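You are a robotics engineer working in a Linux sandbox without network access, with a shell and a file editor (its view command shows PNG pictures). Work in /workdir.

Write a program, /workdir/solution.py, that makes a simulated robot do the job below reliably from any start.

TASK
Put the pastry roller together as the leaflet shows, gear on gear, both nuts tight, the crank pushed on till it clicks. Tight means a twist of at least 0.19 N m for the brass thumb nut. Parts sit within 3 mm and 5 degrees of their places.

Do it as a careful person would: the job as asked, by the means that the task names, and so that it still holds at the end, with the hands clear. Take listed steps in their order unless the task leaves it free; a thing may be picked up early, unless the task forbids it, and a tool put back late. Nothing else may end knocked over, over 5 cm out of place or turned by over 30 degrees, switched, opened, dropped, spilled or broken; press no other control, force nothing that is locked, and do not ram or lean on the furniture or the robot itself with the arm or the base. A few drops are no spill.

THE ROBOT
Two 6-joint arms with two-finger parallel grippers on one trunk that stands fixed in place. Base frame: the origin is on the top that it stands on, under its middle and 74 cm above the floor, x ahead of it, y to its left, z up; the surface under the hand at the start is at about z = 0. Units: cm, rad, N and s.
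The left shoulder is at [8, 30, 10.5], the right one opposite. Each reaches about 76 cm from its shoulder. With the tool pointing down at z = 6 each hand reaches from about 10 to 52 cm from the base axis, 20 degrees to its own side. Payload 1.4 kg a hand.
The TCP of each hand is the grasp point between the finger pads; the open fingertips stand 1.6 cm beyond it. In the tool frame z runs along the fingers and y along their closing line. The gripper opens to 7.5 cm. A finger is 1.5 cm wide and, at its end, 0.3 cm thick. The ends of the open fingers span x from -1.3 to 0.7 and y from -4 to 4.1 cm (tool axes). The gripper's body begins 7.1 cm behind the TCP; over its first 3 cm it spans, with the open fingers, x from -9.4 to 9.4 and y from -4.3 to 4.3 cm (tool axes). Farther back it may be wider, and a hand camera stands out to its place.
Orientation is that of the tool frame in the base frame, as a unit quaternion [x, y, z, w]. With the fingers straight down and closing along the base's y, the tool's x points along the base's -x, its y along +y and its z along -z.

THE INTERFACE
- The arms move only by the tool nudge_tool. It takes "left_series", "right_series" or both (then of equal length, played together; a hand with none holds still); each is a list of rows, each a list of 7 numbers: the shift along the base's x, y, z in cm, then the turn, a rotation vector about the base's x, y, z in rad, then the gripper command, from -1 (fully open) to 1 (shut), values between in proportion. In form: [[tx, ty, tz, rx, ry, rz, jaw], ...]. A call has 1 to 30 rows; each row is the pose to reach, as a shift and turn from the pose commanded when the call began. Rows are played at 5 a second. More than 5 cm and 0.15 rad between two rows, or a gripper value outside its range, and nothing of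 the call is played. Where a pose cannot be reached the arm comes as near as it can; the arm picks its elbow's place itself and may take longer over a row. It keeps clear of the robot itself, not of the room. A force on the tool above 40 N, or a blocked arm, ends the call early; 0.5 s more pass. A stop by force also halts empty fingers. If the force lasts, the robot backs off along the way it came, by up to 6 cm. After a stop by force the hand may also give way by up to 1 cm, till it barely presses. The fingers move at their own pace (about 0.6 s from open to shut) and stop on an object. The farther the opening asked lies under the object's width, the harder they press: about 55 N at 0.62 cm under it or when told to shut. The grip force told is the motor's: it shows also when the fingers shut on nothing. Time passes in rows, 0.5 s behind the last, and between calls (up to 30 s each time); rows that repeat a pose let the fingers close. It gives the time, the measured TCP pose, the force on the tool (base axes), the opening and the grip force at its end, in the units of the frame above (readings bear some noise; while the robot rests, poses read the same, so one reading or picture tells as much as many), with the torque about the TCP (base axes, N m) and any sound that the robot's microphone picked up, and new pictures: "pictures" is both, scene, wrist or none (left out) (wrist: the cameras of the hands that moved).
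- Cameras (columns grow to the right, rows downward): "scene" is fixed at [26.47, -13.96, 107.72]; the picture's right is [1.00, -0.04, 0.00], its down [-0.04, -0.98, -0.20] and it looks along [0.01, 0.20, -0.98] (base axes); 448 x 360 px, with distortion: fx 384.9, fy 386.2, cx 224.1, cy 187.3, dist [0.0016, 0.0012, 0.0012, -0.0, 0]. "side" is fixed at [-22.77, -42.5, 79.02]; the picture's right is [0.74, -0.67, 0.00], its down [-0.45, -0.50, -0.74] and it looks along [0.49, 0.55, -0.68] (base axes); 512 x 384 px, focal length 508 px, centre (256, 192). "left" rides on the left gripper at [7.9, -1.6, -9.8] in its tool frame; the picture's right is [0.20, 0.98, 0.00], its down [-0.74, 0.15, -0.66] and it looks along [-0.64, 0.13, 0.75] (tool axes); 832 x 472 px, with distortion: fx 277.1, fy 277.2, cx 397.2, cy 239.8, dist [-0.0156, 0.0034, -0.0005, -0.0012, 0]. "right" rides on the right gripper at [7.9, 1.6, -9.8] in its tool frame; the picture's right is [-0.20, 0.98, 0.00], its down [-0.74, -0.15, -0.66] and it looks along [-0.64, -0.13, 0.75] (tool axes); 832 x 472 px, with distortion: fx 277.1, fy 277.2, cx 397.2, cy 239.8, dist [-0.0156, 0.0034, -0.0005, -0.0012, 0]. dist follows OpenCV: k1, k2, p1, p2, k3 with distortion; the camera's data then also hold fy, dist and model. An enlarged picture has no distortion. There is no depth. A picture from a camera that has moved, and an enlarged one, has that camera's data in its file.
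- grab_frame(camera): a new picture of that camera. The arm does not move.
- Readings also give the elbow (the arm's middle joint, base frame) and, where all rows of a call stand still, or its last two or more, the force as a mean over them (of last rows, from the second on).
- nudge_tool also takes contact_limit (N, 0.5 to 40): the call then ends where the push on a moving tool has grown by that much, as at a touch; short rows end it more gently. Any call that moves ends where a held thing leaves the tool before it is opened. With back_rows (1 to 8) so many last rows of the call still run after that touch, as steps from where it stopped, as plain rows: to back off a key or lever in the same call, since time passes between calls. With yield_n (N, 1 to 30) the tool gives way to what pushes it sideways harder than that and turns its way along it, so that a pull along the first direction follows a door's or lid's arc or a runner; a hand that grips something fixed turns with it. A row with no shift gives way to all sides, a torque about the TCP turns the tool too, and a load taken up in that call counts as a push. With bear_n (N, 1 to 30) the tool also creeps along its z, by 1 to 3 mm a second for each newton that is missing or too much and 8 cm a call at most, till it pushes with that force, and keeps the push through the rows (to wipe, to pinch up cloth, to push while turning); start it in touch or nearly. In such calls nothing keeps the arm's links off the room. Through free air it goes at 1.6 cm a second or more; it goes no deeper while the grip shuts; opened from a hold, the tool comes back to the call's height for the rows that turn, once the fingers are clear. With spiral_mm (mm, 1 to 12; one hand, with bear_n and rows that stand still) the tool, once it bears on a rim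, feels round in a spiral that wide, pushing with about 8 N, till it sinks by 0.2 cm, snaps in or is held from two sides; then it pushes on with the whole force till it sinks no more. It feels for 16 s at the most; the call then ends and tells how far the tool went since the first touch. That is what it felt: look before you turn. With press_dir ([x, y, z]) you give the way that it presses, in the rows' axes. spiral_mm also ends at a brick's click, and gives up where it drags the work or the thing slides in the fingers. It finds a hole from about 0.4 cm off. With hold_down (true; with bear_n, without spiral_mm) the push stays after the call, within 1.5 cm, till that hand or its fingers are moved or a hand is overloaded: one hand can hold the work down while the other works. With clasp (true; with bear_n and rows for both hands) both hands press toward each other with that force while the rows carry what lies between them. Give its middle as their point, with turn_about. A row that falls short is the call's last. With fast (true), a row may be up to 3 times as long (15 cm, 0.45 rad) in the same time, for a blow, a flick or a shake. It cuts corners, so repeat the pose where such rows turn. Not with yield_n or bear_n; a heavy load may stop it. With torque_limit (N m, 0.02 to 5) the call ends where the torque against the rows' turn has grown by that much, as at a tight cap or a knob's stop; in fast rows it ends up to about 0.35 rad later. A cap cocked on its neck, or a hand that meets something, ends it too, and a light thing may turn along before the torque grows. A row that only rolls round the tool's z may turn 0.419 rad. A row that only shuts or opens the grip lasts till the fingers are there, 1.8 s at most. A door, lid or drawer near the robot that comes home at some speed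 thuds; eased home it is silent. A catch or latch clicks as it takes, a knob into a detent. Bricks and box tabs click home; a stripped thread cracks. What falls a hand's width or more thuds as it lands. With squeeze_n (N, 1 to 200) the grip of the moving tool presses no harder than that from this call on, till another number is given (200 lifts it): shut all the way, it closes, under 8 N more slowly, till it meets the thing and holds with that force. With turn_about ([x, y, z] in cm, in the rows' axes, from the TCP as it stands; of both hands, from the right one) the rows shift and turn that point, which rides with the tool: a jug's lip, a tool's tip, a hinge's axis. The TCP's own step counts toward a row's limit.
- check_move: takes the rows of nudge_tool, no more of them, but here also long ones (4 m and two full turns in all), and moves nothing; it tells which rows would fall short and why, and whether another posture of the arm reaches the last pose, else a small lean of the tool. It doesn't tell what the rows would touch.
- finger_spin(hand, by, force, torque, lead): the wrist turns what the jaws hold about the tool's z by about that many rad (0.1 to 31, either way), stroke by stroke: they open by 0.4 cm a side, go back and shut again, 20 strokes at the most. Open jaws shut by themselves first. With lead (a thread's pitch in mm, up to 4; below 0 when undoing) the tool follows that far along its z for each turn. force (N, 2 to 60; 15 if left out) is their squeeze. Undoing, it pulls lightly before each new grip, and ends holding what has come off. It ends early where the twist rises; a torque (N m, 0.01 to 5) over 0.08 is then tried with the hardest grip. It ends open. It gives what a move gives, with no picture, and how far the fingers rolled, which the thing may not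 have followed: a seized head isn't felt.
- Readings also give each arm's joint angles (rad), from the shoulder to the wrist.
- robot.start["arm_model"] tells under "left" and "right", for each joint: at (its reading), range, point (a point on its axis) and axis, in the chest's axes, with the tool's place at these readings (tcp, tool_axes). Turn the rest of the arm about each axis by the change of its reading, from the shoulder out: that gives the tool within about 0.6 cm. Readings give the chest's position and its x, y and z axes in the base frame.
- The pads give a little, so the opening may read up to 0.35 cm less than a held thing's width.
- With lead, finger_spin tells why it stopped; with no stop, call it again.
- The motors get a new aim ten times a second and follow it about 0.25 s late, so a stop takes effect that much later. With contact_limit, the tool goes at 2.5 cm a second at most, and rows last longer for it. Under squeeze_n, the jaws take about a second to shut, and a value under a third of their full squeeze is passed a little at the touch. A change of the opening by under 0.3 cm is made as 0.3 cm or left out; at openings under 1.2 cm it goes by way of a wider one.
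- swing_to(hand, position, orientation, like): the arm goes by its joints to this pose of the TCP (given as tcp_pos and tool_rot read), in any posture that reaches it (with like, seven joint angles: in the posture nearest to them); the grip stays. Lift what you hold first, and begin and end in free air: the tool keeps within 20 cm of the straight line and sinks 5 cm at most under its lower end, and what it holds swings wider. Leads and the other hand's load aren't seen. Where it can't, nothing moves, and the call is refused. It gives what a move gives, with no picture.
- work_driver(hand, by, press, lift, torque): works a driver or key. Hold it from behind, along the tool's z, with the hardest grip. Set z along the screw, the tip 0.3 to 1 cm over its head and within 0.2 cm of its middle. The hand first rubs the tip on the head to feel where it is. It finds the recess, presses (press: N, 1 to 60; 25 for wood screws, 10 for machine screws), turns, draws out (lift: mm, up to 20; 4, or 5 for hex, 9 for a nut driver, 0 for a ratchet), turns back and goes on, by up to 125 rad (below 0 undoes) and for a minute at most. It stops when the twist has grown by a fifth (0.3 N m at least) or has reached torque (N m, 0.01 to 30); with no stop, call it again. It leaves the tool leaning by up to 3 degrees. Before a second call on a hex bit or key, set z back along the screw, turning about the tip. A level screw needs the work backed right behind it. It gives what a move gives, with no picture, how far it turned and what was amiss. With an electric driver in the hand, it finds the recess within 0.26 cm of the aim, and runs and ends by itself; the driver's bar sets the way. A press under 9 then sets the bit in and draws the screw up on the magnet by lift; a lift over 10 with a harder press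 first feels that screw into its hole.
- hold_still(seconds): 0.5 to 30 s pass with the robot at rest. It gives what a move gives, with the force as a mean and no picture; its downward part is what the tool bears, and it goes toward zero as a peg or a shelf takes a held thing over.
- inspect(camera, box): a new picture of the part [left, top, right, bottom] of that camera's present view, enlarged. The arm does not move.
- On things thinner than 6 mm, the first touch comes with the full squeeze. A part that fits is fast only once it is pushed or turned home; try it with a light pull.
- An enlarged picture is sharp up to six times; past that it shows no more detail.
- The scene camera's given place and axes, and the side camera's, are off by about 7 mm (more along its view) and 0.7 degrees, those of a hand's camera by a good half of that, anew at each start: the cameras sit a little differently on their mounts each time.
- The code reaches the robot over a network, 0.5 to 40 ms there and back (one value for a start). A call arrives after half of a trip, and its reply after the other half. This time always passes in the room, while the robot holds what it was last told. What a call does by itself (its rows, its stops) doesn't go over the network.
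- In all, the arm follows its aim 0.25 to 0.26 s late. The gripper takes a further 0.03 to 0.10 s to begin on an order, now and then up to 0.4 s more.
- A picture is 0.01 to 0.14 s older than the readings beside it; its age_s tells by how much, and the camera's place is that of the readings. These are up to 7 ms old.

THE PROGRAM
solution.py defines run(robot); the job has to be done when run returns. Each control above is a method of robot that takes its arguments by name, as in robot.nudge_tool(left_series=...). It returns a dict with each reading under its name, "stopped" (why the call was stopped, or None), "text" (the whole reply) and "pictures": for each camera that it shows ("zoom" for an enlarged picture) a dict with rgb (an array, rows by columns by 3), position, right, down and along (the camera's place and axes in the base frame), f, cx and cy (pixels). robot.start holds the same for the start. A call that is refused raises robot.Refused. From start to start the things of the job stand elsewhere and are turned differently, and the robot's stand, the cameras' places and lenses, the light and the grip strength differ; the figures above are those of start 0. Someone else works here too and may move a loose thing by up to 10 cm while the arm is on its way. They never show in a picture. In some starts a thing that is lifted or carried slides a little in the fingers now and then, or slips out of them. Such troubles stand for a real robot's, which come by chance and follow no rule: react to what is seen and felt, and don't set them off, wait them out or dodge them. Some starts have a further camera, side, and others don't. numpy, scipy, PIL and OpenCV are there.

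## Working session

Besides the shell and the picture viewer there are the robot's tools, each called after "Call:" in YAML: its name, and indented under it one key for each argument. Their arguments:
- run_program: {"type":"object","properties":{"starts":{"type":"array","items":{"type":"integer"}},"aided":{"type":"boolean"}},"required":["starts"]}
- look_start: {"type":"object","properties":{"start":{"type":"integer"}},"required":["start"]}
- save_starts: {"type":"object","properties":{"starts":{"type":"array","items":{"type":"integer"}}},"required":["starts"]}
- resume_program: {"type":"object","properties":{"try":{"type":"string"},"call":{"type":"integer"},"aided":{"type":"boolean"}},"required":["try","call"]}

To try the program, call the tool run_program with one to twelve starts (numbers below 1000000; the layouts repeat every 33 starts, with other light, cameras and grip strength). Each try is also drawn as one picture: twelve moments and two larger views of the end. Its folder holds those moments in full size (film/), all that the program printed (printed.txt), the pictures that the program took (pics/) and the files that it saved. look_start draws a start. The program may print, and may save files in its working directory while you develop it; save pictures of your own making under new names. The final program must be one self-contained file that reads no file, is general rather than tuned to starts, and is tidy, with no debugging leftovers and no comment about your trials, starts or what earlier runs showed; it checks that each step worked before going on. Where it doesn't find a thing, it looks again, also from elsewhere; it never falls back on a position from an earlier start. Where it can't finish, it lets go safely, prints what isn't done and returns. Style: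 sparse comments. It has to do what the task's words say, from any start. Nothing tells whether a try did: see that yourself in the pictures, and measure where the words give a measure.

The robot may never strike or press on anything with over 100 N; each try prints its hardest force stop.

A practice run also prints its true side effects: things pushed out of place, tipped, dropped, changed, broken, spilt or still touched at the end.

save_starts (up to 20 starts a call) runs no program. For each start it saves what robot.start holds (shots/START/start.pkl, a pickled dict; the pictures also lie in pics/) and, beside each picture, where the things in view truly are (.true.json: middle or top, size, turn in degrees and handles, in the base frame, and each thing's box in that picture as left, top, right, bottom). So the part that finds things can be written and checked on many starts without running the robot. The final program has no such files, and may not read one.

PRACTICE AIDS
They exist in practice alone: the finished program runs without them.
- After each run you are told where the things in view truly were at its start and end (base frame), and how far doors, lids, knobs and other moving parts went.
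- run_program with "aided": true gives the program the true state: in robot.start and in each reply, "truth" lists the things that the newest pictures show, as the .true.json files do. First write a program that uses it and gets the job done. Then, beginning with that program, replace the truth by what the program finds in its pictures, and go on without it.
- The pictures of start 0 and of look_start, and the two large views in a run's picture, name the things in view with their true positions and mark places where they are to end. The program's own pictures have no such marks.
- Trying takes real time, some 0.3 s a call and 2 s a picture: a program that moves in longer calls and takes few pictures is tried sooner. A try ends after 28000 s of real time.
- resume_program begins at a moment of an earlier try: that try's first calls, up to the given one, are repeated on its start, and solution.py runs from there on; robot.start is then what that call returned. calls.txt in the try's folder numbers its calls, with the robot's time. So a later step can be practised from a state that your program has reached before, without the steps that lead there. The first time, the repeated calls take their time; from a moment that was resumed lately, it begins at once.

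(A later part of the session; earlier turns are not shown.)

```bash
cd /workdir && cat src/4_vision.py
```

```text
# ------------------------------------------------------------------ vision

COLOURS = {
    'green': lambda r, g, b: (g - r - 0.12) / 0.12,
    'red': lambda r, g, b: (r - g - 0.3) / 0.15,
    'brass': lambda r, g, b: np.maximum((g - b - 0.26) / 0.15, np.minimum((g - 5.3) / 0.15, 0.7)),
    'wood': lambda r, g, b: (r - b - 0.22) / 0.12,
    'black': lambda r, g, b: (4.65 - np.maximum(r, g)) / 0.25,
    'steel': lambda r, g, b: np.minimum((0.24 - np.abs(r - b)) / 0.1, (0.22 - np.abs(r - g)) / 0.1),
}


class Picture:
    """An undistorted picture with its camera. hand and blockers: (model, pose) pairs that hide things."""

    def __init__(self, data, camera=None, hand=(), white=(1, 1, 1)):
        self.rgb = (data['rgb'] * (np.mean(white) / np.array(white))).astype(np.float32)
        self.f = np.array([data['f'], data.get('fy', data['f'])])
        self.c = np.array([data['cx'], data['cy']])
        if data.get('dist') is not None:
            K = np.array([[self.f[0], 0, self.c[0] - 0.5], [0, self.f[1], self.c[1] - 0.5], Z])
            maps = cv2.initUndistortRectifyMap(K, np.array(data['dist'], float), None, K,
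                                               self.rgb.shape[1::-1], cv2.CV_32FC1)
            self.rgb = cv2.remap(self.rgb, *maps, cv2.INTER_CUBIC, borderMode=cv2.BORDER_REPLICATE).clip(0)
        if camera is None:
            u, _, v = np.linalg.svd(np.array([data['right'], data['down'], data['along']]).T)
            camera = pose(u @ v, data['position'])
        self.camera, self.hand, self.blockers = camera, list(hand), []
        self.size = np.array(self.rgb.shape[1::-1])
        self.cache = {}

    def project(self, points):
        """Pixels of points given in the camera's frame."""
        return self.f * points[..., :2] / np.maximum(points[..., 2:], 1) + self.c

    def inside(self, pixels, border=3):
        return np.all((pixels > border) & (pixels < self.size - border), -1)

    def scale(self, point):
        """Pixels per cm at a point."""
        return self.f[0] / max(4, apply(inv(self.camera), point[None])[0, 2])

    def layer(self, kind, level):
        """A map of the picture, shrunk by 2 ** level."""
        if (kind, level) not in self.cache:
            if kind == 'rgb':
                size = np.round(self.size / 2 ** level).astype(int)
                image = cv2.GaussianBlur(cv2.resize(self.rgb, size, interpolation=cv2.INTER_AREA), (0, 0), 0.7)
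            elif kind == 'edges':
                image = np.log(self.layer('rgb', level) + 25)
                slope = cv2.Sobel(image, -1, 1, 0) / 4 + 1j * cv2.Sobel(image, -1, 0, 1) / 4
                doubled = np.sum(slope ** 2, -1)
                doubled /= np.abs(doubled) + 0.08 ** 2
                image = cv2.GaussianBlur(np.dstack([doubled.real, doubled.imag]).astype(np.float32), (0, 0), 0.9)
            elif kind == 'open':
                image = np.ones(self.layer('rgb', level).shape[:2], np.float32)
                for model, T in self.hand:
                    for corners in model.corners[:6 if model.contour else 1]:
                        pixels = self.project(apply(inv(self.camera) @ T, corners)) / 2 ** level
                        cv2.fillConvexPoly(image, cv2.convexHull(pixels.astype(np.int32)), 0)
                image = cv2.erode(image, np.ones((3, 3)))
            else:
                image = COLOURS[kind](*np.moveaxis(np.log(self.layer('rgb', level) + 10), -1, 0)).clip(0, 1)
            self.cache[kind, level] = image
        return self.cache[kind, level]

    def sample(self, kind, level, pixels):
        image = self.layer(kind, level)
        at = (pixels * (np.array(image.shape[1::-1]) / self.size) - 0.5).astype(np.float32)
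        values = cv2.remap(image, at.reshape(len(at), -1, 2), None, cv2.INTER_LINEAR,
                           borderMode=cv2.BORDER_REPLICATE)
        return values.reshape(pixels.shape[:-1] + image.shape[2:])

    def hidden(self, points):
        """Whether a blocker stands before points of the base frame."""
        hidden, eye = np.zeros(len(points), bool), self.camera[:3, 3]
        for model, T in self.hand + self.blockers:
            own = apply(inv(T), np.vstack([eye, points]))
            rays = own[1:] - own[0]
            along = np.clip(rays @ (model.centre - own[0]) / np.sum(rays ** 2, 1), 0, 1)
            near = ~hidden & (norm(own[0] + along[:, None] * rays - model.centre) < model.radius + 0.2)
            if near.any():
                hidden[near] = model.hides(own[0], own[1:][near], model.halo)
        return hidden

    def visible(self, model, T):
        """The edge points of a model that can be seen, with their tangents, in its own frame."""
        eye = (inv(T) @ self.camera)[:3, 3]
        points, seen = outline(model.edges, eye, model.contour)
        local = apply(inv(self.camera) @ T, points)
        seen &= self.inside(self.project(local)) & (local[:, 2] > 2)
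        seen[seen] = ~model.hides(eye, points[seen], -0.02 - model.bevel)
        seen[seen] = ~self.hidden(apply(T, points[seen]))
        return points[seen], model.edges[seen, 3:6]

    def normals(self, M, points, tangents):
        """Pixels and picture normals of edge points; M takes them to the camera's frame."""
        pixels = self.project(apply(M, points))
        along = unit(self.project(apply(M, points + 0.01 * tangents)) - pixels)
        return pixels, np.stack([-along[..., 1], along[..., 0]], -1)

    def nearest_edges(self, pixels, normals, reach):
        """How far along each normal the likeliest edge lies, in pixels, and how clear it is."""
        level = int(np.clip(np.log2(reach / 3.5), 0, 4))
        step = 2.0 ** level
        offsets = np.arange(-np.ceil(reach / step) - 2, np.ceil(reach / step) + 2.1, 0.5) * step
        sideways = np.array([-1.5, 0, 1.5])[:, None] * step * (normals[:, None, ::-1] * [1, -1])
        profile = self.sample('rgb', level, (pixels[:, None] + offsets[:, None] * normals[:, None])[:, :, None]
                              + sideways[:, None]).mean(2)
        slope = norm(profile[:, 4:] - profile[:, :-4])
        contrast = (slope / (profile[:, 2:-2].mean(-1) + 25))[:, 1:-1]
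        before, here, after, offsets = slope[:, :-2], slope[:, 1:-1], slope[:, 2:], offsets[3:-3]
        merit = ((here >= before) & (here > after)) * np.sqrt(contrast.clip(0, 0.5)) * np.exp(-(offsets / reach) ** 2)
        best = np.arange(len(pixels)), merit.argmax(1)
        fine = (before - after)[best] / np.minimum((before - 2 * here + after)[best], -1e-6)
        clear = np.clip((contrast[best] - 0.04) / 0.15, 0, 1) * (merit[best] > 0)
        return offsets[best[1]] + 0.25 * step * fine, clear


def edge_equations(picture, model, T, reach):
    """Linear equations for a step of the pose that brings its edges onto the picture's."""
    points, tangents = picture.visible(model, T)
    if len(points) < 8:
        return None
    M = inv(picture.camera) @ T
    pixels, normals = picture.normals(M, points, tangents)
    local = apply(M, points)
    scale = picture.f[0] / np.median(local[:, 2])
    reach = max(2.0, reach * scale)
    misses, clear = picture.nearest_edges(pixels, normals, reach)
    pull = np.c_[normals, -np.sum(normals * local[:, :2], 1) / local[:, 2]] * picture.f[0] / local[:, 2:] @ M[:3, :3]
    noise = np.hypot(max(0.35, reach / 8), 0.008 * scale)
    return np.c_[pull, np.cross(points, pull)] / noise, misses / noise, clear * min(1, 40 / len(points))


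def fit(pictures, model, T, spread, reach, prior=None):
    """Pulls a model onto the edges of pictures. spread is the covariance about the prior pose.

    Returns the pose, what the pictures told of it (an information matrix) and the share of edges found."""
    prior, belief = T if prior is None else prior, np.linalg.inv(spread)
    finest = 2 / max(p.scale(apply(T, model.centre[None])[0]) for p in pictures)
    told, found = np.zeros((6, 6)), 0.0
    for reach in np.geomspace(max(reach, finest), finest, 3 + int(2.2 * np.log2(max(1, reach / finest)))):
        rows = [e for e in (edge_equations(p, model, T, reach) for p in pictures) if e]
        if not rows:
            return T, told * 0, 0.0
        J, misses, clear = map(np.concatenate, zip(*rows))
        off, step = twist(inv(prior) @ T), np.zeros(6)
        for width in (6, 4, 3, 2, 2, 2):
            weights = clear / (1 + ((misses - J @ step) / width) ** 2) ** 2
            told = J.T * weights @ J
            step = np.linalg.solve(told + belief, J.T * weights @ misses - belief @ off)
        T = T @ untwist(step)
        found = weights.sum() / sum(min(40, len(r[1])) for r in rows)
    return T, told, found


def spread_of(shifts, turns, centre=(0, 0, 0), axes=AXES):
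    """Covariance of a pose from standard deviations along and about given axes through a centre."""
    A = np.kron(np.eye(2), axes)
    A[:3, 3:] = np.cross(centre, axes.T).T
    return A @ np.diag(np.r_[np.ones(3) * shifts, np.ones(3) * turns] ** 2) @ A.T


def weight_of(told, shifts, turns):
    """Scales a pose's error to units of its noise: that of the fit, and some more."""
    return np.linalg.cholesky(inv(inv(told + 0.1 * np.eye(6)) + spread_of(shifts, turns))).T


def thinned(array, most):
    return array[np.linspace(0, len(array) - 1, min(most, len(array))).astype(int)]


def evidence(picture, model, poses, blur, samples=160):
    """For each pose: how well edges and colours agree, and the share of the model that is in view."""
    edges, open_edges = (thinned(a, samples) for a in (model.edges, model.exposed[0].T))
    skin, colours, open_skin = (thinned(a, samples // 2) for a in (model.skin, model.colours, model.exposed[1].T))
    seen = inv(picture.camera) @ poses
    centres = apply(seen, model.centre[None])[:, 0]
    near = picture.inside(picture.project(centres), -model.radius * picture.f[0] / norm(centres)[:, None])
    near, results = np.flatnonzero(near & (centres[:, 2] > 3)), np.zeros((3, len(poses)))
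    if not len(near):
        return results
    level = int(np.clip(np.log2(blur * picture.f[0] / np.median(centres[near, 2])), 0, 4))
    for picks in np.array_split(near, len(near) // 2000 + 1):
        M = seen[picks]
        eyes = inv(M)[:, :3, 3]
        direction = ((eyes - model.centre) @ DIRECTIONS.T).argmax(1)
        points, facing = outline(edges, eyes, model.contour)
        facing &= open_edges.T[direction]
        pixels, n = picture.normals(M, points, edges[:, 3:6])
        weights = facing * picture.inside(pixels) * picture.sample('open', 1, pixels)
        field = picture.sample('edges', level, pixels)
        agree = field[..., 0] * (n[..., 0] ** 2 - n[..., 1] ** 2) + field[..., 1] * 2 * n[..., 0] * n[..., 1]
        edge = np.sum(agree * weights, 1) / np.maximum(weights.sum(1), 0.6 * facing.sum(1) + 1)
        in_view = weights.sum(1) / (facing.sum(1) + 1e-6)
        pixels = picture.project(apply(M, skin[:, :3]))
        facing = open_skin.T[direction] & (colours != '')
        weights, shade = facing * picture.inside(pixels) * picture.sample('open', 1, pixels), 0
        for colour in set(colours) - {''}:
            shade = shade + np.sum((picture.sample(colour, level, pixels) * weights)[:, colours == colour], 1)
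        results[:, picks] = edge, shade / np.maximum(weights.sum(1), 0.6 * facing.sum(1) + 1), in_view
    return results


def merit(pictures, model, poses, blur, samples=160):
    edge, shade, in_view = np.moveaxis([evidence(p, model, poses, blur, samples) for p in pictures], 1, 0)
    sharpness = np.array([1 / norm(poses[:, :3, 3] - p.camera[:3, 3]) for p in pictures])
    return np.average(edge + 0.4 * shade, 0, (in_view * sharpness) ** 2 + 1e-12)


def capture(pictures, model, T, spread, blur, tries=600):
    """Random search about a pose, narrowing on what looks best."""
    random, mean, belief = np.random.default_rng(0), np.zeros(6), np.linalg.inv(spread)
    for share in (1, 0.8, 0.6, 0.45, 0.35):
        steps = mean + random.normal(size=(tries, 6)) @ np.linalg.cholesky(spread).T
        steps[0] = mean
        merits = merit(pictures, model, T @ untwist(steps), blur * share)
        best = steps[np.argsort(0.002 * np.sum(steps @ belief * steps, 1) - merits)[:tries // 25]]
        mean, spread = best[0], np.cov(best.T) * 0.7 + spread * 0.08
    return T @ untwist(mean)


def grid(xs, ys, step):
    return np.array(list(itertools.product(np.arange(*xs, step), np.arange(*ys, step))))


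def beside(things, model, poses):
    """Those poses of a model that leave room for the things."""
    for thing in things:
        near = np.flatnonzero(norm(poses[:, :3, 3] - thing.centre) < thing.model.radius + 2 * model.radius)
        points = apply(inv(poses[near]), thinned(thing.points, 60))
        inside = np.all((points > model.low + 0.4) & (points < model.high - 0.4), -1)
        poses = np.delete(poses, near[inside.any(1)], 0)
    return poses


def search(pictures, kind, region, most, taken=(), rests=None):
    """The likeliest distinct poses of a kind of thing lying in a region, beside the things taken; best first."""
    spots, poses = grid(*region, kind.step), []
    for thing in taken:
        spots = spots[~thing.covers(spots)]
    for rest in rests or kind.rests:
        anchor = apply(rest, np.array([kind.anchor]))[0]
        points = np.c_[spots, np.full(len(spots), anchor[2])]
        shade, seen = 0, 0.2
        for picture in pictures:
            local = apply(inv(picture.camera), points)
            pixels = picture.project(local)[:, None]
            weight = (picture.inside(pixels) * picture.sample('open', 1, pixels))[:, 0] * (local[:, 2] > 3)
            shade, seen = shade + weight * picture.sample(kind.colour, 0, pixels)[:, 0], seen + weight
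        picks = [i for i in np.argsort(-shade / seen)[:2000] if shade[i] > 0.15 * seen[i]]
        yaws = np.linspace(0, kind.period, int(kind.period * kind.model.radius / kind.step / 1.3) + 1, endpoint=False)
        poses += [flat(*spots[picks].T, np.full(len(picks), yaw)) @ shift(-anchor[0], -anchor[1], 0) @ rest
                  for yaw in yaws if picks]
    if not poses:
        return []
    poses, best = beside(taken, kind.model, np.vstack(poses)), []
    for samples, blur, keep in ((60, 0.9, 1500), (160, 0.6, 300)):
        poses = poses[np.argsort(-merit(pictures, kind.model, poses, blur * kind.step, samples))[:keep]]
    for T in poses:
        if len(best) < most and all(kind.apart(T, other) > 2.5 * kind.step for other in best):
            best.append(T)
    return best


def lying(T, shifts, yaw, height=0.25, tilt=0.7 * DEG):
    """The covariance of a thing that lies on a level top."""
    return spread_of((shifts, shifts, height), (tilt, tilt, yaw), axes=T[:3, :3].T)


def locate(pictures, kind, region, most, taken=(), rests=None, blur=0.3):
    """Things of a kind in a region, each with a score, best first."""
    things = []
    for T in search(pictures, kind, region, most, taken, rests):
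        spread = lying(T, kind.step, 1.5 * kind.step / kind.model.radius, 0.15, 0.3 * DEG)
        T, _, found = fit(pictures, kind.model, capture(pictures, kind.model, T, spread, 2 * blur, 200), spread, blur)
        if len(beside(taken, kind.model, T[None])):
            things.append(Thing(kind, T, merit(pictures, kind.model, T[None], blur, 300)[0]))
            things[-1].found = found
    return sorted(things, key=lambda thing: -thing.score)


def around(points, margin):
    return np.c_[points.min(0) - margin, points.max(0) + margin][:2]
```

```bash
cd /workdir && cat src/5_arm.py
```

```text
# -------------------------------------------------------------------- arms

TREMBLE = np.linspace(FRICTION_LAG + [0.007, 0, 0, 0.002, 0.006, 0.006], 0.5 * FRICTION_LAG, 12)
TREMBLE *= np.cos(np.arange(12) * np.pi / 2)[:, None]


class Arm:
    """One arm. Joint angles are as the motors read them; poses are true ones, by the calibration."""

    def __init__(self, cell, side):
        self.cell, self.side = cell, side
        self.sign = 1 if side == 'left' else -1
        start = cell.robot.start
        self.base = shift(np.array(start['chest position']).round(1) * [1, 1, 0] + [6, 30 * self.sign, 0])
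        self.take(start)
        view = Picture(start['pictures'][side])
        self.lens = view.f, view.c, view.size
        self.given_mount = inv(forward(self.base, self.q)) @ view.camera
        self.white = np.median(view.rgb[-70:, 330:470].reshape(-1, 3), 0)
        self.housing = camera_model(self.given_mount)
        self.sightings, self.finger_sighting = [], None
        self.calibrate(np.zeros(18))
        self.postures = np.random.default_rng(0).uniform([-1.4, -1, -1, 0.3, -1.1, -1.95], [1.4, 0.8, 1, 1.45, 1.1, 1.95],
                                                         (80000, 6))
        self.eyes, self.used = forward(self.base, self.postures) @ self.given_mount, []
        self.goal, self.aim = self.q.copy(), self.q.copy()
        self.parked = np.array([self.sign, -0.3, -0.05, 1.35, 0, 0])
        self.lead, self.trim = np.zeros(6), np.zeros(6)
        self.width, self.held, self.grip, self.hold_width = min(self.opening, 7.5), None, None, 0.0

    def calibrate(self, errors):
        self.errors, self.offset = errors, errors[:6]
        self.stand, self.mount = self.base @ untwist(errors[6:12]), self.given_mount @ untwist(errors[12:])

    def take(self, reply):
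        self.reading = {key[len(self.side) + 1:]: value for key, value in reply.items() if key.startswith(self.side)}
        self.q = inverse(self.base, pose(Rotation.from_quat(self.reading['tool_rot']).as_matrix(),
                                         self.reading['tcp_pos']))
        self.opening = self.reading['opening']

    def links(self, q):
        return chain(self.stand, q + self.offset + FLEX * gravity_torque(chain(self.base, q)))

    def pose_at(self, q):
        return self.links(q)[..., 6, :, :]

    def joints_for(self, T):
        q = inverse(self.stand, T) - self.offset
        return q - FLEX * gravity_torque(chain(self.base, q))

    def nearest(self, T):
        """Joint angles that reach the position of T, leaning the tool as far as the limits demand."""
        for _ in range(8):
            q = np.clip(self.joints_for(T), LOW + 0.04, HIGH - 0.04)
            T = pose(self.pose_at(q)[..., :3, :3], T[..., :3, 3])
        return q

    @property
    def tool(self):
        return self.pose_at(self.q)

    @property
    def camera(self):
        return self.tool @ self.mount

    def hand(self, tools, opening=None):
        opening = self.opening if opening is None else opening
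        return [(fingers_model(round(opening * 10) / 10), tools), (PALM, tools), (self.housing, tools)]

    def body(self, q, opening=None, load=True):
        links = self.links(q)
        tools = links[..., 6, :, :]
        parts = self.hand(tools, opening) + [(ARM_LINKS[i], links[..., i, :, :]) for i in (1, 2, 3)]
        return parts + ([(self.held.model, tools @ self.grip)] if self.held and load else [])

    def gaps(self, q, opening=None, ignore=(), load=True, most=2.0, planning=False):
        """For each posture, the least gap to the things, the table and the robot itself."""
        body, other = self.body(q, opening, load), self.cell.other(self)
        rest = other.body(other.parked if planning else other.q) + [(ARM_LINKS[0], other.stand)]
        folded = [(model, inv(body[3][1]) @ tools) for model, tools in body[:3]]
        return np.minimum.reduce([
            clearance(body, self.cell.things(ignore), most),
            clearance(body, rest, most + 3, floor=False) - 3,
            clearance(body[:3], [(ARM_LINKS[0], self.stand), (TRUNK, np.eye(4))], most + 2, floor=False) - 2,
            clearance(folded, [(ARM_LINKS[1], np.eye(4))], most + 1.5, floor=False) - 1.5])

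    # Moving

    def yielding(self, q, point, force, torque=(0, 0, 0)):
        """How far the aims must lie beyond the joints to exert a force at a point, and a torque."""
        J = jacobian(self.links(q), point)
        return np.einsum('...wj,...w->...j', J, np.concatenate(np.broadcast_arrays(force, torque), -1)) / STIFFNESS

    def play(self, path, extra=0.0, lead=True, settle=False, **options):
        """Plays joint angles as rows, aiming ahead for friction and weight. Returns the last reply.

        With settle it ends in a dying tremble, which centres the joints in their friction and backlash."""
        path, aims = np.atleast_2d(path), []
        for q in path:
            self.lead = np.clip(self.lead + 3 * (q - self.goal), -FRICTION_LAG, FRICTION_LAG) * lead
            self.goal = q
            aims.append(q + self.lead + self.trim)
        if settle:
            path, aims = np.vstack([path, self.goal + 0 * TREMBLE]), np.vstack([aims, self.goal + self.trim + TREMBLE])
            self.lead = np.zeros(6)
        aims = aims + np.zeros_like(path) + extra
        if self.held:
            centres = apply(self.pose_at(path) @ self.grip, self.held.model.centre[None])[:, 0]
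            aims += self.yielding(path, centres, self.held.kind.weight * Z)
        aims = np.clip(aims, LOW + 0.003, HIGH - 0.003)
        steps = np.diff(forward(self.base, np.vstack([self.aim, aims])), axis=0)
        sizes = np.maximum(norm(steps[:, :3, 3]) / 4.5, norm(steps[:, :3, :3].reshape(-1, 9)) / 0.18)
        parts = (sizes / (3 if options.get('fast') else 1)).astype(int) + 1
        aims = np.vstack([np.linspace(a, b, n + 1)[1:] for a, b, n in zip(np.vstack([self.aim, aims]), aims, parts)])
        while len(aims):
            now, poses = forward(self.base, self.aim), forward(self.base, aims[:30])
            turns = rotvec(poses[:, :3, :3] @ now[:3, :3].T)
            n = np.argmax(np.r_[norm(turns), 9] > 2.8)
            rows = np.c_[poses[:, :3, 3] - now[:3, 3], turns, np.full(len(poses), 1 - self.width / 3.75)][:n]
            reply = self.cell.call('nudge_tool', **{self.side + '_series': rows.tolist()}, **options)
            self.aim, aims = aims[n - 1], aims[n:]
            if 'out of reach' in reply['text']:
                reply['stopped'] = reply['stopped'] or 'out of reach'
            if reply['stopped']:
                self.forget_aim()
            if self.held and self.opening < self.hold_width - 0.6:
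                self.held.lost = True
                raise Failed(f'the {self.release().kind.name} slipped from the fingers')
            if reply['stopped']:
                break
        return reply

    def release(self):
        part, self.held = self.held, None
        part.pose = self.tool @ self.grip
        return part

    def forget_aim(self):
        self.goal, self.aim, self.lead = self.q.copy(), self.q + self.trim, np.zeros(6)

    def paced(self, corners, step):
        """Rows along joint-space corners, about step cm apart, starting and ending gently."""
        fine = np.vstack([np.linspace(a, b, 12)[:-1] for a, b in zip(corners, corners[1:])] + [corners[-1]])
        moves = np.diff(forward(self.base, fine), axis=0)
        lengths = np.maximum(norm(moves[:, :3, 3]), 24 * norm(moves[:, :3, :3].reshape(-1, 9)))
        way = np.r_[0, np.cumsum(np.maximum(lengths, 25 * np.abs(np.diff(fine, axis=0)).max(1)) + 1e-6)]
        n = int(way[-1] / step + 1.9)
        pace = np.minimum(np.minimum(np.arange(1, n + 1), np.arange(n, 0, -1)), 2.5)
        return np.array([np.interp(np.cumsum(pace) / pace.sum() * way[-1], way, joint) for joint in fine.T]).T

    def line(self, T, step=1.0, **options):
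        """Moves the tool straight to a pose."""
        corners = self.nearest(between(self.pose_at(self.goal), T, np.linspace(0, 1, 7)[1:]))
        return self.play(np.vstack([self.paced(np.vstack([self.goal, corners]), step), corners[-1]]), **options)

    def raised(self, q, height):
        T = self.pose_at(q)
        return self.nearest(shift(0, 0, max(0, height - T[2, 3])) @ T)

    def travel(self, q, ignore=(), settle=False):
        """Moves to joint angles along a way that keeps clear of everything."""
        ends = np.array([self.goal, q])
        opening = max(self.opening, self.width)
        tips, room = self.pose_at(ends)[:, :3, 3], self.gaps(ends, opening, ignore)
        random = np.random.default_rng(0)
        nodes = list(ends) + [self.raised(end, z) for end in ends for z in (12, 21, 29)]
        nodes += [self.raised(ends[0] + share * (ends[1] - ends[0]) + random.normal(0, 0.3, 6), 27)
                  for share in random.random(14)]

        def free(i, j):
            path = self.paced(np.array([nodes[i], nodes[j]]), 1.5)
            places = self.pose_at(path)[:, :3, 3]
            away = norm(places[:, None] - tips)
            high = places[:, 2] >= np.minimum((tips[:, 2] - 1 + 0.3 * away).min(1), 11)
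            needed = np.minimum((room - 0.15 + 0.2 * away).min(1), 1.8)
            return high.all() and np.all(self.gaps(path, opening, ignore) >= needed)

        reply = self.play(np.vstack([self.paced(shortest_way(nodes, free), 2.6 if self.held else 3.6), q]), settle=settle)
        if norm(self.miss()) > 2:
            self.forget_aim()
            raise Failed(f'the {self.side} arm did not get through: {reply["stopped"] or "it is held back"}')

    def reach(self, T, tolerance=0.05):
        """Comes to rest at a pose close by, trimming the aim by what it misses."""
        for gain in (0.8, 0.5, 0.4):
            self.line(T, settle=True)
            self.learn(gain)
            if norm(self.miss() * [1, 1, 0.5]) < tolerance:
                break

    def learn(self, gain):
        say('    learn', self.miss(), (self.goal - self.q) * 1000, self.trim * 1000)
        self.trim = np.clip(self.trim + gain * (self.goal - self.q), -0.04, 0.04)

    def miss(self):
        """From where the fingertips should be to where they are."""
        return np.subtract(*apply(self.pose_at(np.array([self.q, self.goal])), 1.6 * Z[None])[:, 0])

    def park(self):
        if norm(self.parked - self.goal) > 0.1:
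            self.travel(self.parked)

    def jaws(self, width, **options):
        self.width = float(np.clip(width, 0, 7.5))
        return self.play([self.goal] * 3, **options)

    # Seeing

    def look(self, points=None, margin=0.0):
        """A picture of the hand's camera; with points, enlarged on them with a margin in cm."""
        if points is None:
            data = self.cell.call('grab_frame', camera=self.side)['pictures'][self.side]
        else:
            f, c, size = self.lens
            local = apply(inv(self.camera), np.atleast_2d(points))
            depth = np.maximum(local[:, 2:], 3)
            low = (f * (local[:, :2] - margin) / depth + c).min(0).clip(0, size - 40)
            high = (f * (local[:, :2] + margin) / depth + c).max(0).clip(low + 30, size)
            box = [int(edge) for edge in (*low, *high)]
            data = self.cell.call('inspect', camera=self.side, box=box)['pictures']['zoom']
        picture = Picture(data, self.camera, self.hand(self.tool)[:2], self.white)
        picture.arm, picture.q = self, self.q
        return picture

    def update(self, picture):
        """Places one of its pictures anew, by the present calibration."""
        tool = self.pose_at(picture.q)
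        picture.camera, picture.hand = tool @ self.mount, [(model, tool) for model, _ in picture.hand]

    def face(self, points, near, far, variety=0.0):
        """Goes where the camera, near to far away, sees points well; variety favours postures not used before."""
        rays = points.mean(0) - self.eyes[:, :3, 3]
        aimed = np.sum(self.eyes[:, :3, 2] * unit(rays), 1) > 0.8
        picks = np.flatnonzero(aimed & (norm(rays) > near) & (norm(rays) < far) & (unit(rays)[:, 2] < -0.45))
        q, cameras = self.postures[picks], self.eyes[picks]
        local = apply(inv(cameras), points)
        u, v = np.moveaxis(local[..., :2] / np.maximum(local[..., 2:], 0.1), -1, 0)
        beside_fingers = np.abs(u) > 0.25 + 0.7 * v + self.width / 12 * (v > -0.25)
        free = (np.abs(u) < 1.2) & (v > -0.7) & (v < 0.4) & (beside_fingers | (v < -0.25))
        sight = np.mean(free * (cameras[:, None, 2, 3] - points[:, 2]) * near / norm(local) ** 2, 1) * free.mean(1)
        novelty = norm(q[:, None] - self.postures[self.used])
        novelty += norm(cameras[:, None, :3, 3] - self.eyes[self.used, :3, 3]) / 12
        score = sight + variety * novelty.min(1, initial=4) * (sight > 0.2) - 0.02 * norm(q - self.goal)
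        score -= 0.3 * (variety > 0) * (norm(cameras[:, :3, 3] - self.camera[:3, 3]) < 13)
        order = np.argsort(-score)[:400]
        order = order[self.gaps(q[order], most=2.5) >= 2.5] if len(order) else order
        if not len(order):
            raise Failed(f'no view for the {self.side} camera')
        self.used.append(picks[order[0]])
        self.travel(q[order[0]], settle=True)
```

```bash
cd /workdir && cat src/6_cell.py src/7_frame.py
```

```text
# ---------------------------------------------------------------- the cell

TABLE = (12, 52), (-70, 66)
TRAYS = {'narrow tray': [name for name in ('nut', 'cap', 'pressure block', 'spacer', 'bearing') for _ in range(2)],
         'wide tray': ['short roller', 'short roller', 'crank', 'feed table']}


class Cell:
    """The arms and what is known of the things on the table."""

    def __init__(self, robot):
        self.robot = robot
        self.arms = [Arm(self, 'left'), Arm(self, 'right')]
        self.frame, self.trays, self.parts, self.fixtures = None, [], [], [TRUNK, UNSEEN]
        self.sounds = ''

    def call(self, name, **arguments):
        reply = getattr(self.robot, name)(**arguments)
        self.sounds += str(reply.get('heard', ''))
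        if 'left_tcp_pos' in reply:
            for arm in self.arms:
                arm.take(reply)
        return reply

    def other(self, arm):
        return self.arms[arm is self.arms[0]]

    def things(self, ignore=()):
        """The model and pose of all that stands on the table."""
        ignore = [None, *ignore] + [arm.held for arm in self.arms]
        return [(model, np.eye(4)) for model in self.fixtures] + [
            (thing.model, thing.pose) for thing in [self.frame] + self.trays + self.parts if thing not in ignore]

    # Calibration: joint offsets, the arms' stands and the cameras' mounts, from the fingers and the frame

    def sight_fingers(self, arm):
        tips = np.array([(0, side * y, z) for side in (-1, 1) for y, z in ((4, 1.6), (5, -3))])
        picture, model = arm.look(apply(arm.tool, tips), 1.2), fingers_model(round(arm.opening, 1))
        picture.camera, picture.hand = arm.given_mount, []
        spread = spread_of(0.4, 0.4 * DEG, arm.mount[:3, 3])
        T = capture([picture], model, np.eye(4), spread, 0.3)
        T, told, found = fit([picture], model, T, spread, 0.15, np.eye(4))
        if found > 0.5:
            arm.finger_sighting = inv(arm.given_mount) @ T, weight_of(told, 0.04, 0.3 * DEG)
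            arm.width = 0.0

    def sight_frame(self, picture):
        """Looks for the frame in one picture whose camera may be some degrees off."""
        picture.arm.update(picture)
        known = picture.arm.sightings
        region = np.add.outer(self.frame.pose[:2, 3], (-6, 6)) if known else TABLE
        results = [(0, None, None)]
        for T in ([self.frame.pose] if known else []) + search([picture], KINDS['frame'], region, 4):
            spread = spread_of(0.4, 2.5 * DEG, (inv(T) @ picture.camera)[:3, 3]) + spread_of(0.5, 1.5 * DEG)
            T = capture([picture], FRAME, T, spread, 0.7, 400)
            for reach in (0.7, 0.3):
                T, told, found = fit([picture], FRAME, T, 16 * spread, reach)
            results.append((found * min(1, evidence(picture, FRAME, T[None], 0.2)[2, 0] / 0.6), T, told))
            if known and results[-1][0] > 0.5:
                break
        found, T, told = max(results, key=lambda result: result[0])
        if found > 0.45:
            picture.arm.sightings.append((picture.q, inv(picture.camera) @ T, weight_of(told, 0.04, 0.12 * DEG)))
            self.frame = self.frame or Thing(KINDS['frame'], T)
            self.calibrate()

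    def calibrate(self):
        def misses(x):
            rows = [(x[:36].reshape(2, 18) / ERROR_SIZES).ravel()]
            for arm, errors in zip(self.arms, x[:36].reshape(2, 18)):
                arm.calibrate(errors)
                if arm.finger_sighting:
                    rows.append(arm.finger_sighting[1] @ twist(inv(arm.mount @ arm.finger_sighting[0])))
                if arm.sightings:
                    q, seen, weights = map(np.array, zip(*arm.sightings))
                    off = twist(inv(arm.pose_at(q) @ arm.mount @ seen) @ flat(*x[36:], FEET))
                    rows.append(np.einsum('nij,nj->ni', weights, off).ravel())
            return np.concatenate(rows)

        x = np.r_[self.arms[0].errors, self.arms[1].errors, self.frame.pose[:2, 3], heading(self.frame.pose)]
        for loss in ('soft_l1', 'cauchy'):
            x = least_squares(misses, x, loss=loss, f_scale=2, x_scale='jac', max_nfev=25).x
        self.frame.pose = flat(*x[36:], FEET)
        misses(x)

    # Survey

    def survey(self):
        for arm in self.arms:
            arm.line(shift(0, 0, max(2, 22 - arm.tool[2, 3])) @ arm.tool, 2.5)
        for arm in self.arms:
            arm.park()
        pictures = self.look_over(0)
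        for _ in range(2):
            pictures += [] if self.frame else self.look_over(0.2)
        if not self.frame:
            raise Failed('the frame was not found')
        for arm in self.arms:
            for _ in range(12):
                if len(arm.sightings) < 7 or not arm.finger_sighting:
                    arm.face(thinned(self.frame.points, 30), 24, 38, 0.4)
                    if not arm.finger_sighting:
                        self.sight_fingers(arm)
                    self.sight_frame(arm.look(self.frame.points if arm.sightings else None, 2))
            arm.park()
            if len(arm.sightings) < 4:
                raise Failed(f'the {arm.side} camera could not make out the frame')
        for picture in pictures:
            picture.arm.update(picture)
        self.find_parts(pictures)
        self.fixtures = [TRUNK, FAR_SIDE]

    def look_over(self, variety):
        pictures = []
        for arm in self.arms:
            for y in (48, 26, 6):
                spots = grid((18, 50), (y - 18, y + 19), 6) * [1, arm.sign]
                arm.face(np.c_[spots, np.ones(len(spots))], 34, 48, variety)
                if not arm.finger_sighting:
                    self.sight_fingers(arm)
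                    arm.play(arm.goal, settle=True)
                pictures.append(arm.look())
            arm.park()
        for picture in pictures[::-1]:
            self.sight_frame(picture)
        return pictures

    def nearer(self, point):
        return min(self.arms, key=lambda arm: norm(arm.stand[:2, 3] - point[:2]))

    def view(self, region, count):
        """Pictures of a region of the table from fresh viewpoints."""
        spots = grid(*region, 5)
        points = np.vstack([np.c_[spots, np.full(len(spots), z)] for z in (0, 5)])
        arm, pictures = self.nearer(region.mean(1)), []
        self.other(arm).park()
        for _ in range(count):
            arm.face(points, 30, 45, 0.08)
            pictures.append(arm.look(points, 3))
        return pictures

    def find_parts(self, overviews):
        for name, contents in TRAYS.items():
            trays = locate(overviews, KINDS[name], ((22, 44), TABLE[1]), 4, [self.frame] + self.trays, blur=0.5)
            self.trays += [tray for tray in trays[:1] if tray.score > 0.55]
            region = around(trays[0].points, 0) if trays else np.array(TABLE)
            pictures, wanted = [], list(contents)
            for margin in (0, 5, 12, 40):
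                region = np.clip(region + [-margin, margin], *np.array(TABLE).T[..., None])
                pictures += self.view(region, 2) + (overviews if margin == 12 else [])
                wanted = [name for name in wanted if not self.find(KINDS[name], pictures, region)]
                if not wanted:
                    break
            else:
                raise Failed(f'not found: {", ".join(wanted)}')
            if 'short roller' in contents:
                rollers = [part for part in self.parts if part.kind.name == 'short roller']
                longer = max(rollers, key=lambda part: merit(pictures, AXLE_END, part.pose[None], 0.2)[0])
                longer.kind, longer.model = KINDS['long roller'], LONG_ROLLER

    def find(self, kind, pictures, region):
        known = [self.frame] + self.parts
        for thing in locate(pictures, kind, region, 6, known):
            if thing.score > kind.least and not any(other.covers(thing.centre) for other in known):
                self.parts.append(thing)
                say('found', kind.name, thing.centre, thing.score, thing.found)
                return True
        return False

    def confirm(self, part, pictures):
        """Whether a loose part lies about where it was; if so, its pose is refined."""
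        for picture in pictures:
            picture.blockers = self.things([part])
        spread = lying(part.pose, 0.4, 0.5 / part.model.radius, 0.15, 0.4 * DEG)
        T = capture(pictures, part.model, part.pose, spread, 0.3, 200)
        T, _, found = fit(pictures, part.model, T, spread, 0.2, part.pose)
        score = merit(pictures, part.model, T[None], 0.25)[0]
        say('confirm', part.kind.name, round(found, 2), round(score, 2), twist(inv(part.pose) @ T))
        for picture in pictures:
            picture.blockers = []
        if found > 0.25 and score > part.kind.least:
            part.pose = T
            return True
        return False

    def find_again(self, part):
        """Looks for a part round its last place, then farther off; checks its neighbours on the way."""
        self.parts.remove(part)
        wanted, last = [part.kind], part.centre[:2]
        tiles = sorted(grid((21, 45), (-55, 56), 22), key=lambda tile: norm(tile - last))
        for centre in [last, last, *tiles]:
            region = np.clip(centre[:, None] + [-13, 13], *np.array(TABLE).T[..., None])
            pictures = self.view(region, 2)
            for other in list(self.parts):
                if other.seat is None and norm(other.centre[:2] - centre) < 10 and not self.confirm(other, pictures):
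                    self.parts.remove(other)
                    wanted.append(other.kind)
            wanted = [kind for kind in wanted if not self.find(kind, pictures, region)]
            if not wanted:
                return
        raise Failed(f'not found: {", ".join(kind.name for kind in wanted)}')

    def place_frame(self, T):
        self.frame.pose = T
        for part in self.parts:
            if part.seat is not None:
                part.pose = T @ part.seat

    def see_frame(self, pictures):
        """Whether the frame stands about where it was; if so, its pose is refined."""
        for picture in pictures:
            picture.blockers = self.things([self.frame])
        T = self.frame.pose
        spread = lying(T, 0.8, 4 * DEG, 0.2, 0.5 * DEG)
        T, _, found = fit(pictures, FRAME, capture(pictures, FRAME, T, spread, 0.6), spread, 0.4, T)
        say('see_frame', found, twist(inv(self.frame.pose) @ T))
        if found > 0.3:
            self.place_frame(flat(*T[:2, 3], heading(T), FEET))
        return found > 0.3

    def find_frame(self):
        last = self.frame.pose
        for margin in (0, 8, 14):
            region = around(apply(last, FRAME.points), margin)
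            pictures = self.view(region, 2 if margin else 1)
            others = [thing.pose for thing in locate(pictures, KINDS['frame'], region, 3)] if margin else []
            for T in others + [last]:
                self.place_frame(T)
                if self.see_frame(pictures):
                    return
        raise Failed('the frame was not found again')


# -------------------------------------------------------- moving the frame
# Lifted a little by one cheek, the frame turns on its far edge or slides lengthwise, like a wheelbarrow.

RIM = np.array([p for p in itertools.product(np.linspace(-10.5, 10.5, 8), np.linspace(-7, 7, 6), [0])
                if abs(p[0]) > 10 or abs(p[1]) > 6])
STUDS = np.array([(-CHEEK, STUD, 0), (CHEEK, STUD, 0)])
MOVES = [(side, shift(-10.5 * side, 0, 0) @ flat(way, 0, angle * DEG) @ shift(10.5 * side, 0, 0))
         for side in (-1, 1) for way, angle in ((2, 0), (-2, 0), (0, 6), (0, -6))]
CHEEK_GRIPS = grips((0, 180), (0.2, 8.6), (-15, 0, 15))


def handy(cell, T, slack):
    """Whether the frame stands where one arm reaches well over both studs, with room for the crank."""
    crank = apply(T, np.array([(17, SLOT, 0)]))[0]
    return norm(crank) > 18 - slack and crank[0] < 38 + slack and any(
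        np.abs(norm(apply(T, STUDS)[:, :2] - arm.stand[:2, 3]) - 26.5).max() < slack for arm in cell.arms)


def frame_route(cell):
    """The moves, as (number, pose after it), that bring the frame to a handy place."""
    spots = grid((-10, 80), (-90, 90), 0.5)
    spots = np.c_[spots, np.full(len(spots), 0.3)]
    room = np.min([model.distance(apply(inv(T), spots)) for model, T in cell.things([cell.frame])
                   + [(ARM_LINKS[0], arm.stand) for arm in cell.arms]], 0).reshape(180, 360)
    stands = np.array([arm.stand[:2, 3] for arm in cell.arms])

    def gap(T):
        return room[tuple(np.round(2 * apply(T, RIM)[:, :2] + (20, 180)).astype(int).T)].min()

    least, tie = min(gap(cell.frame.pose) - 0.3, 1), itertools.count()
    queue, seen = [(0, next(tie), [(-9, cell.frame.pose)])], set()
    while queue:
        cost, _, route = heapq.heappop(queue)
        last, T = route[-1]
        key = last // 4, round(T[0, 3] / 1.5), round(T[1, 3] / 1.5), round(heading(T) / (6 * DEG))
        if key in seen:
            continue
        seen.add(key)
        if handy(cell, T, 3) and gap(T) > 1.5:
            return route[1:]
        for number, (side, move) in enumerate(MOVES):
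            cheek = apply(np.array([T, T @ move]), np.array([(side * CHEEK, SLOT, 0)]))[..., :2]
            if np.all(np.abs(norm(cheek - stands) - 28) < 12, 0).any() and (free := gap(T @ move)) > least:
                price = 1 + 2 * (number != last) + 8 * (number // 4 != last // 4) + max(0, 2.5 - free) ** 2
                heapq.heappush(queue, (cost + price, next(tie), route + [(number, T @ move)]))
    raise Failed('there is no room to move the frame')


def walk_frame(cell, arm, route):
    """Follows a route with the frame in the hand, adding as much force as its friction turns out to need."""
    grip, extra = inv(cell.frame.pose) @ arm.tool, np.zeros(6)
    height, width = arm.tool[2, 3], arm.opening

    def pull(T, force):
        nonlocal extra
        q = arm.nearest(T)
        before, extra = extra, arm.yielding(q, T[:3, 3], force)
        arm.play(np.linspace(arm.goal, q, 6)[1:], np.linspace(before, extra, 6)[1:], lead=False)
        0 and say('walk', force, -arm.miss(), rotvec(T[:3, :3] @ arm.tool[:3, :3].T) / DEG, arm.reading['force'], arm.opening)
        return -arm.miss() * [1, 1, 0]

    pull(shift(0, 0, 0.6) @ arm.tool, 12 * Z)
    for (number, T), (previous, _) in zip(route, [(None, None)] + route):
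        target = shift(0, 0, 0.6) @ T @ grip
        if number != previous:
            force = 12 * Z + (7 if number % 4 < 2 else 2) * unit((target - arm.tool)[:3, 3] * [1, 1, 0])
        for _ in range(6):
            miss = pull(target, force)
            force = force + 1.3 * miss
            if norm(miss) < 1 or abs(arm.opening - width) > 0.12:
                break
        if norm(miss) > 1.5 or abs(arm.opening - width) > 0.12:
            break
    for _ in range(2):
        pull(shift(0, 0, height - arm.tool[2, 3]) @ arm.tool, 0 * Z)
    yaw = wrap(heading(arm.tool[:, 1:]) - heading(grip[:, 1:]))
    cell.place_frame(flat(*(arm.tool[:3, 3] - rot(yaw * Z) @ grip[:3, 3])[:2], yaw, FEET))


def move_frame(cell):
    for _ in range(10):
        if handy(cell, cell.frame.pose, 5):
            return
        route = frame_route(cell)
        say('route', [n for n, _ in route], route[-1][1][:2, 3], heading(route[-1][1]) / DEG)
        side = MOVES[route[0][0]][0]
        route = list(itertools.takewhile(lambda step: MOVES[step[0]][0] == side, route))
        poses, choices = np.array([cell.frame.pose] + [T for _, T in route]), []
        for arm in cell.arms:
            arm.park()
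        for arm, grip in itertools.product(cell.arms, shift(side * CHEEK, SLOT, 0) @ CHEEK_GRIPS):
            q = arm.joints_for(poses @ grip)
            count = np.argmin(np.r_[(leeway(q) > 0.1) & (arm.gaps(q, 7.5, [cell.frame]) > 1), False])
            if count > 1 and arm.gaps(q[:1], 7.5)[0] > 0.15:
                choices.append((count + np.minimum(leeway(q[:count]), 0.3).min() - 0.4 * norm(grip[:2, 2]),
                                count, arm, grip))
        if not choices:
            raise Failed('no hand can take hold of the frame')
        _, count, arm, grip = max(choices, key=lambda choice: choice[0])
        say('frame grip', arm.side, count, len(route), grip[:3, 3], grip[:3, 0])
        arm.width = 7.5
        arm.travel(arm.nearest(shift(0, 0, 8.5) @ cell.frame.pose @ grip), settle=True)
        if not cell.see_frame([arm.look(cell.frame.points, 2)]):
            cell.find_frame()
            continue
        arm.reach(shift(0, 0, 5.3) @ cell.frame.pose @ grip, 0.1)
        arm.line(cell.frame.pose @ grip)
        say('down', arm.miss())
        if norm(arm.miss()) < 0.8:
            arm.jaws(0)
            walk_frame(cell, arm, route[:count - 1])
            arm.jaws(7.5)
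        arm.line(shift(0, 0, 8.5) @ arm.tool, 1.5)
        if not cell.see_frame([arm.look(cell.frame.points, 2)]):
            cell.find_frame()
        say('frame', cell.frame.pose[:2, 3], heading(cell.frame.pose) / DEG)
    raise Failed('the frame could not be brought within reach')
```

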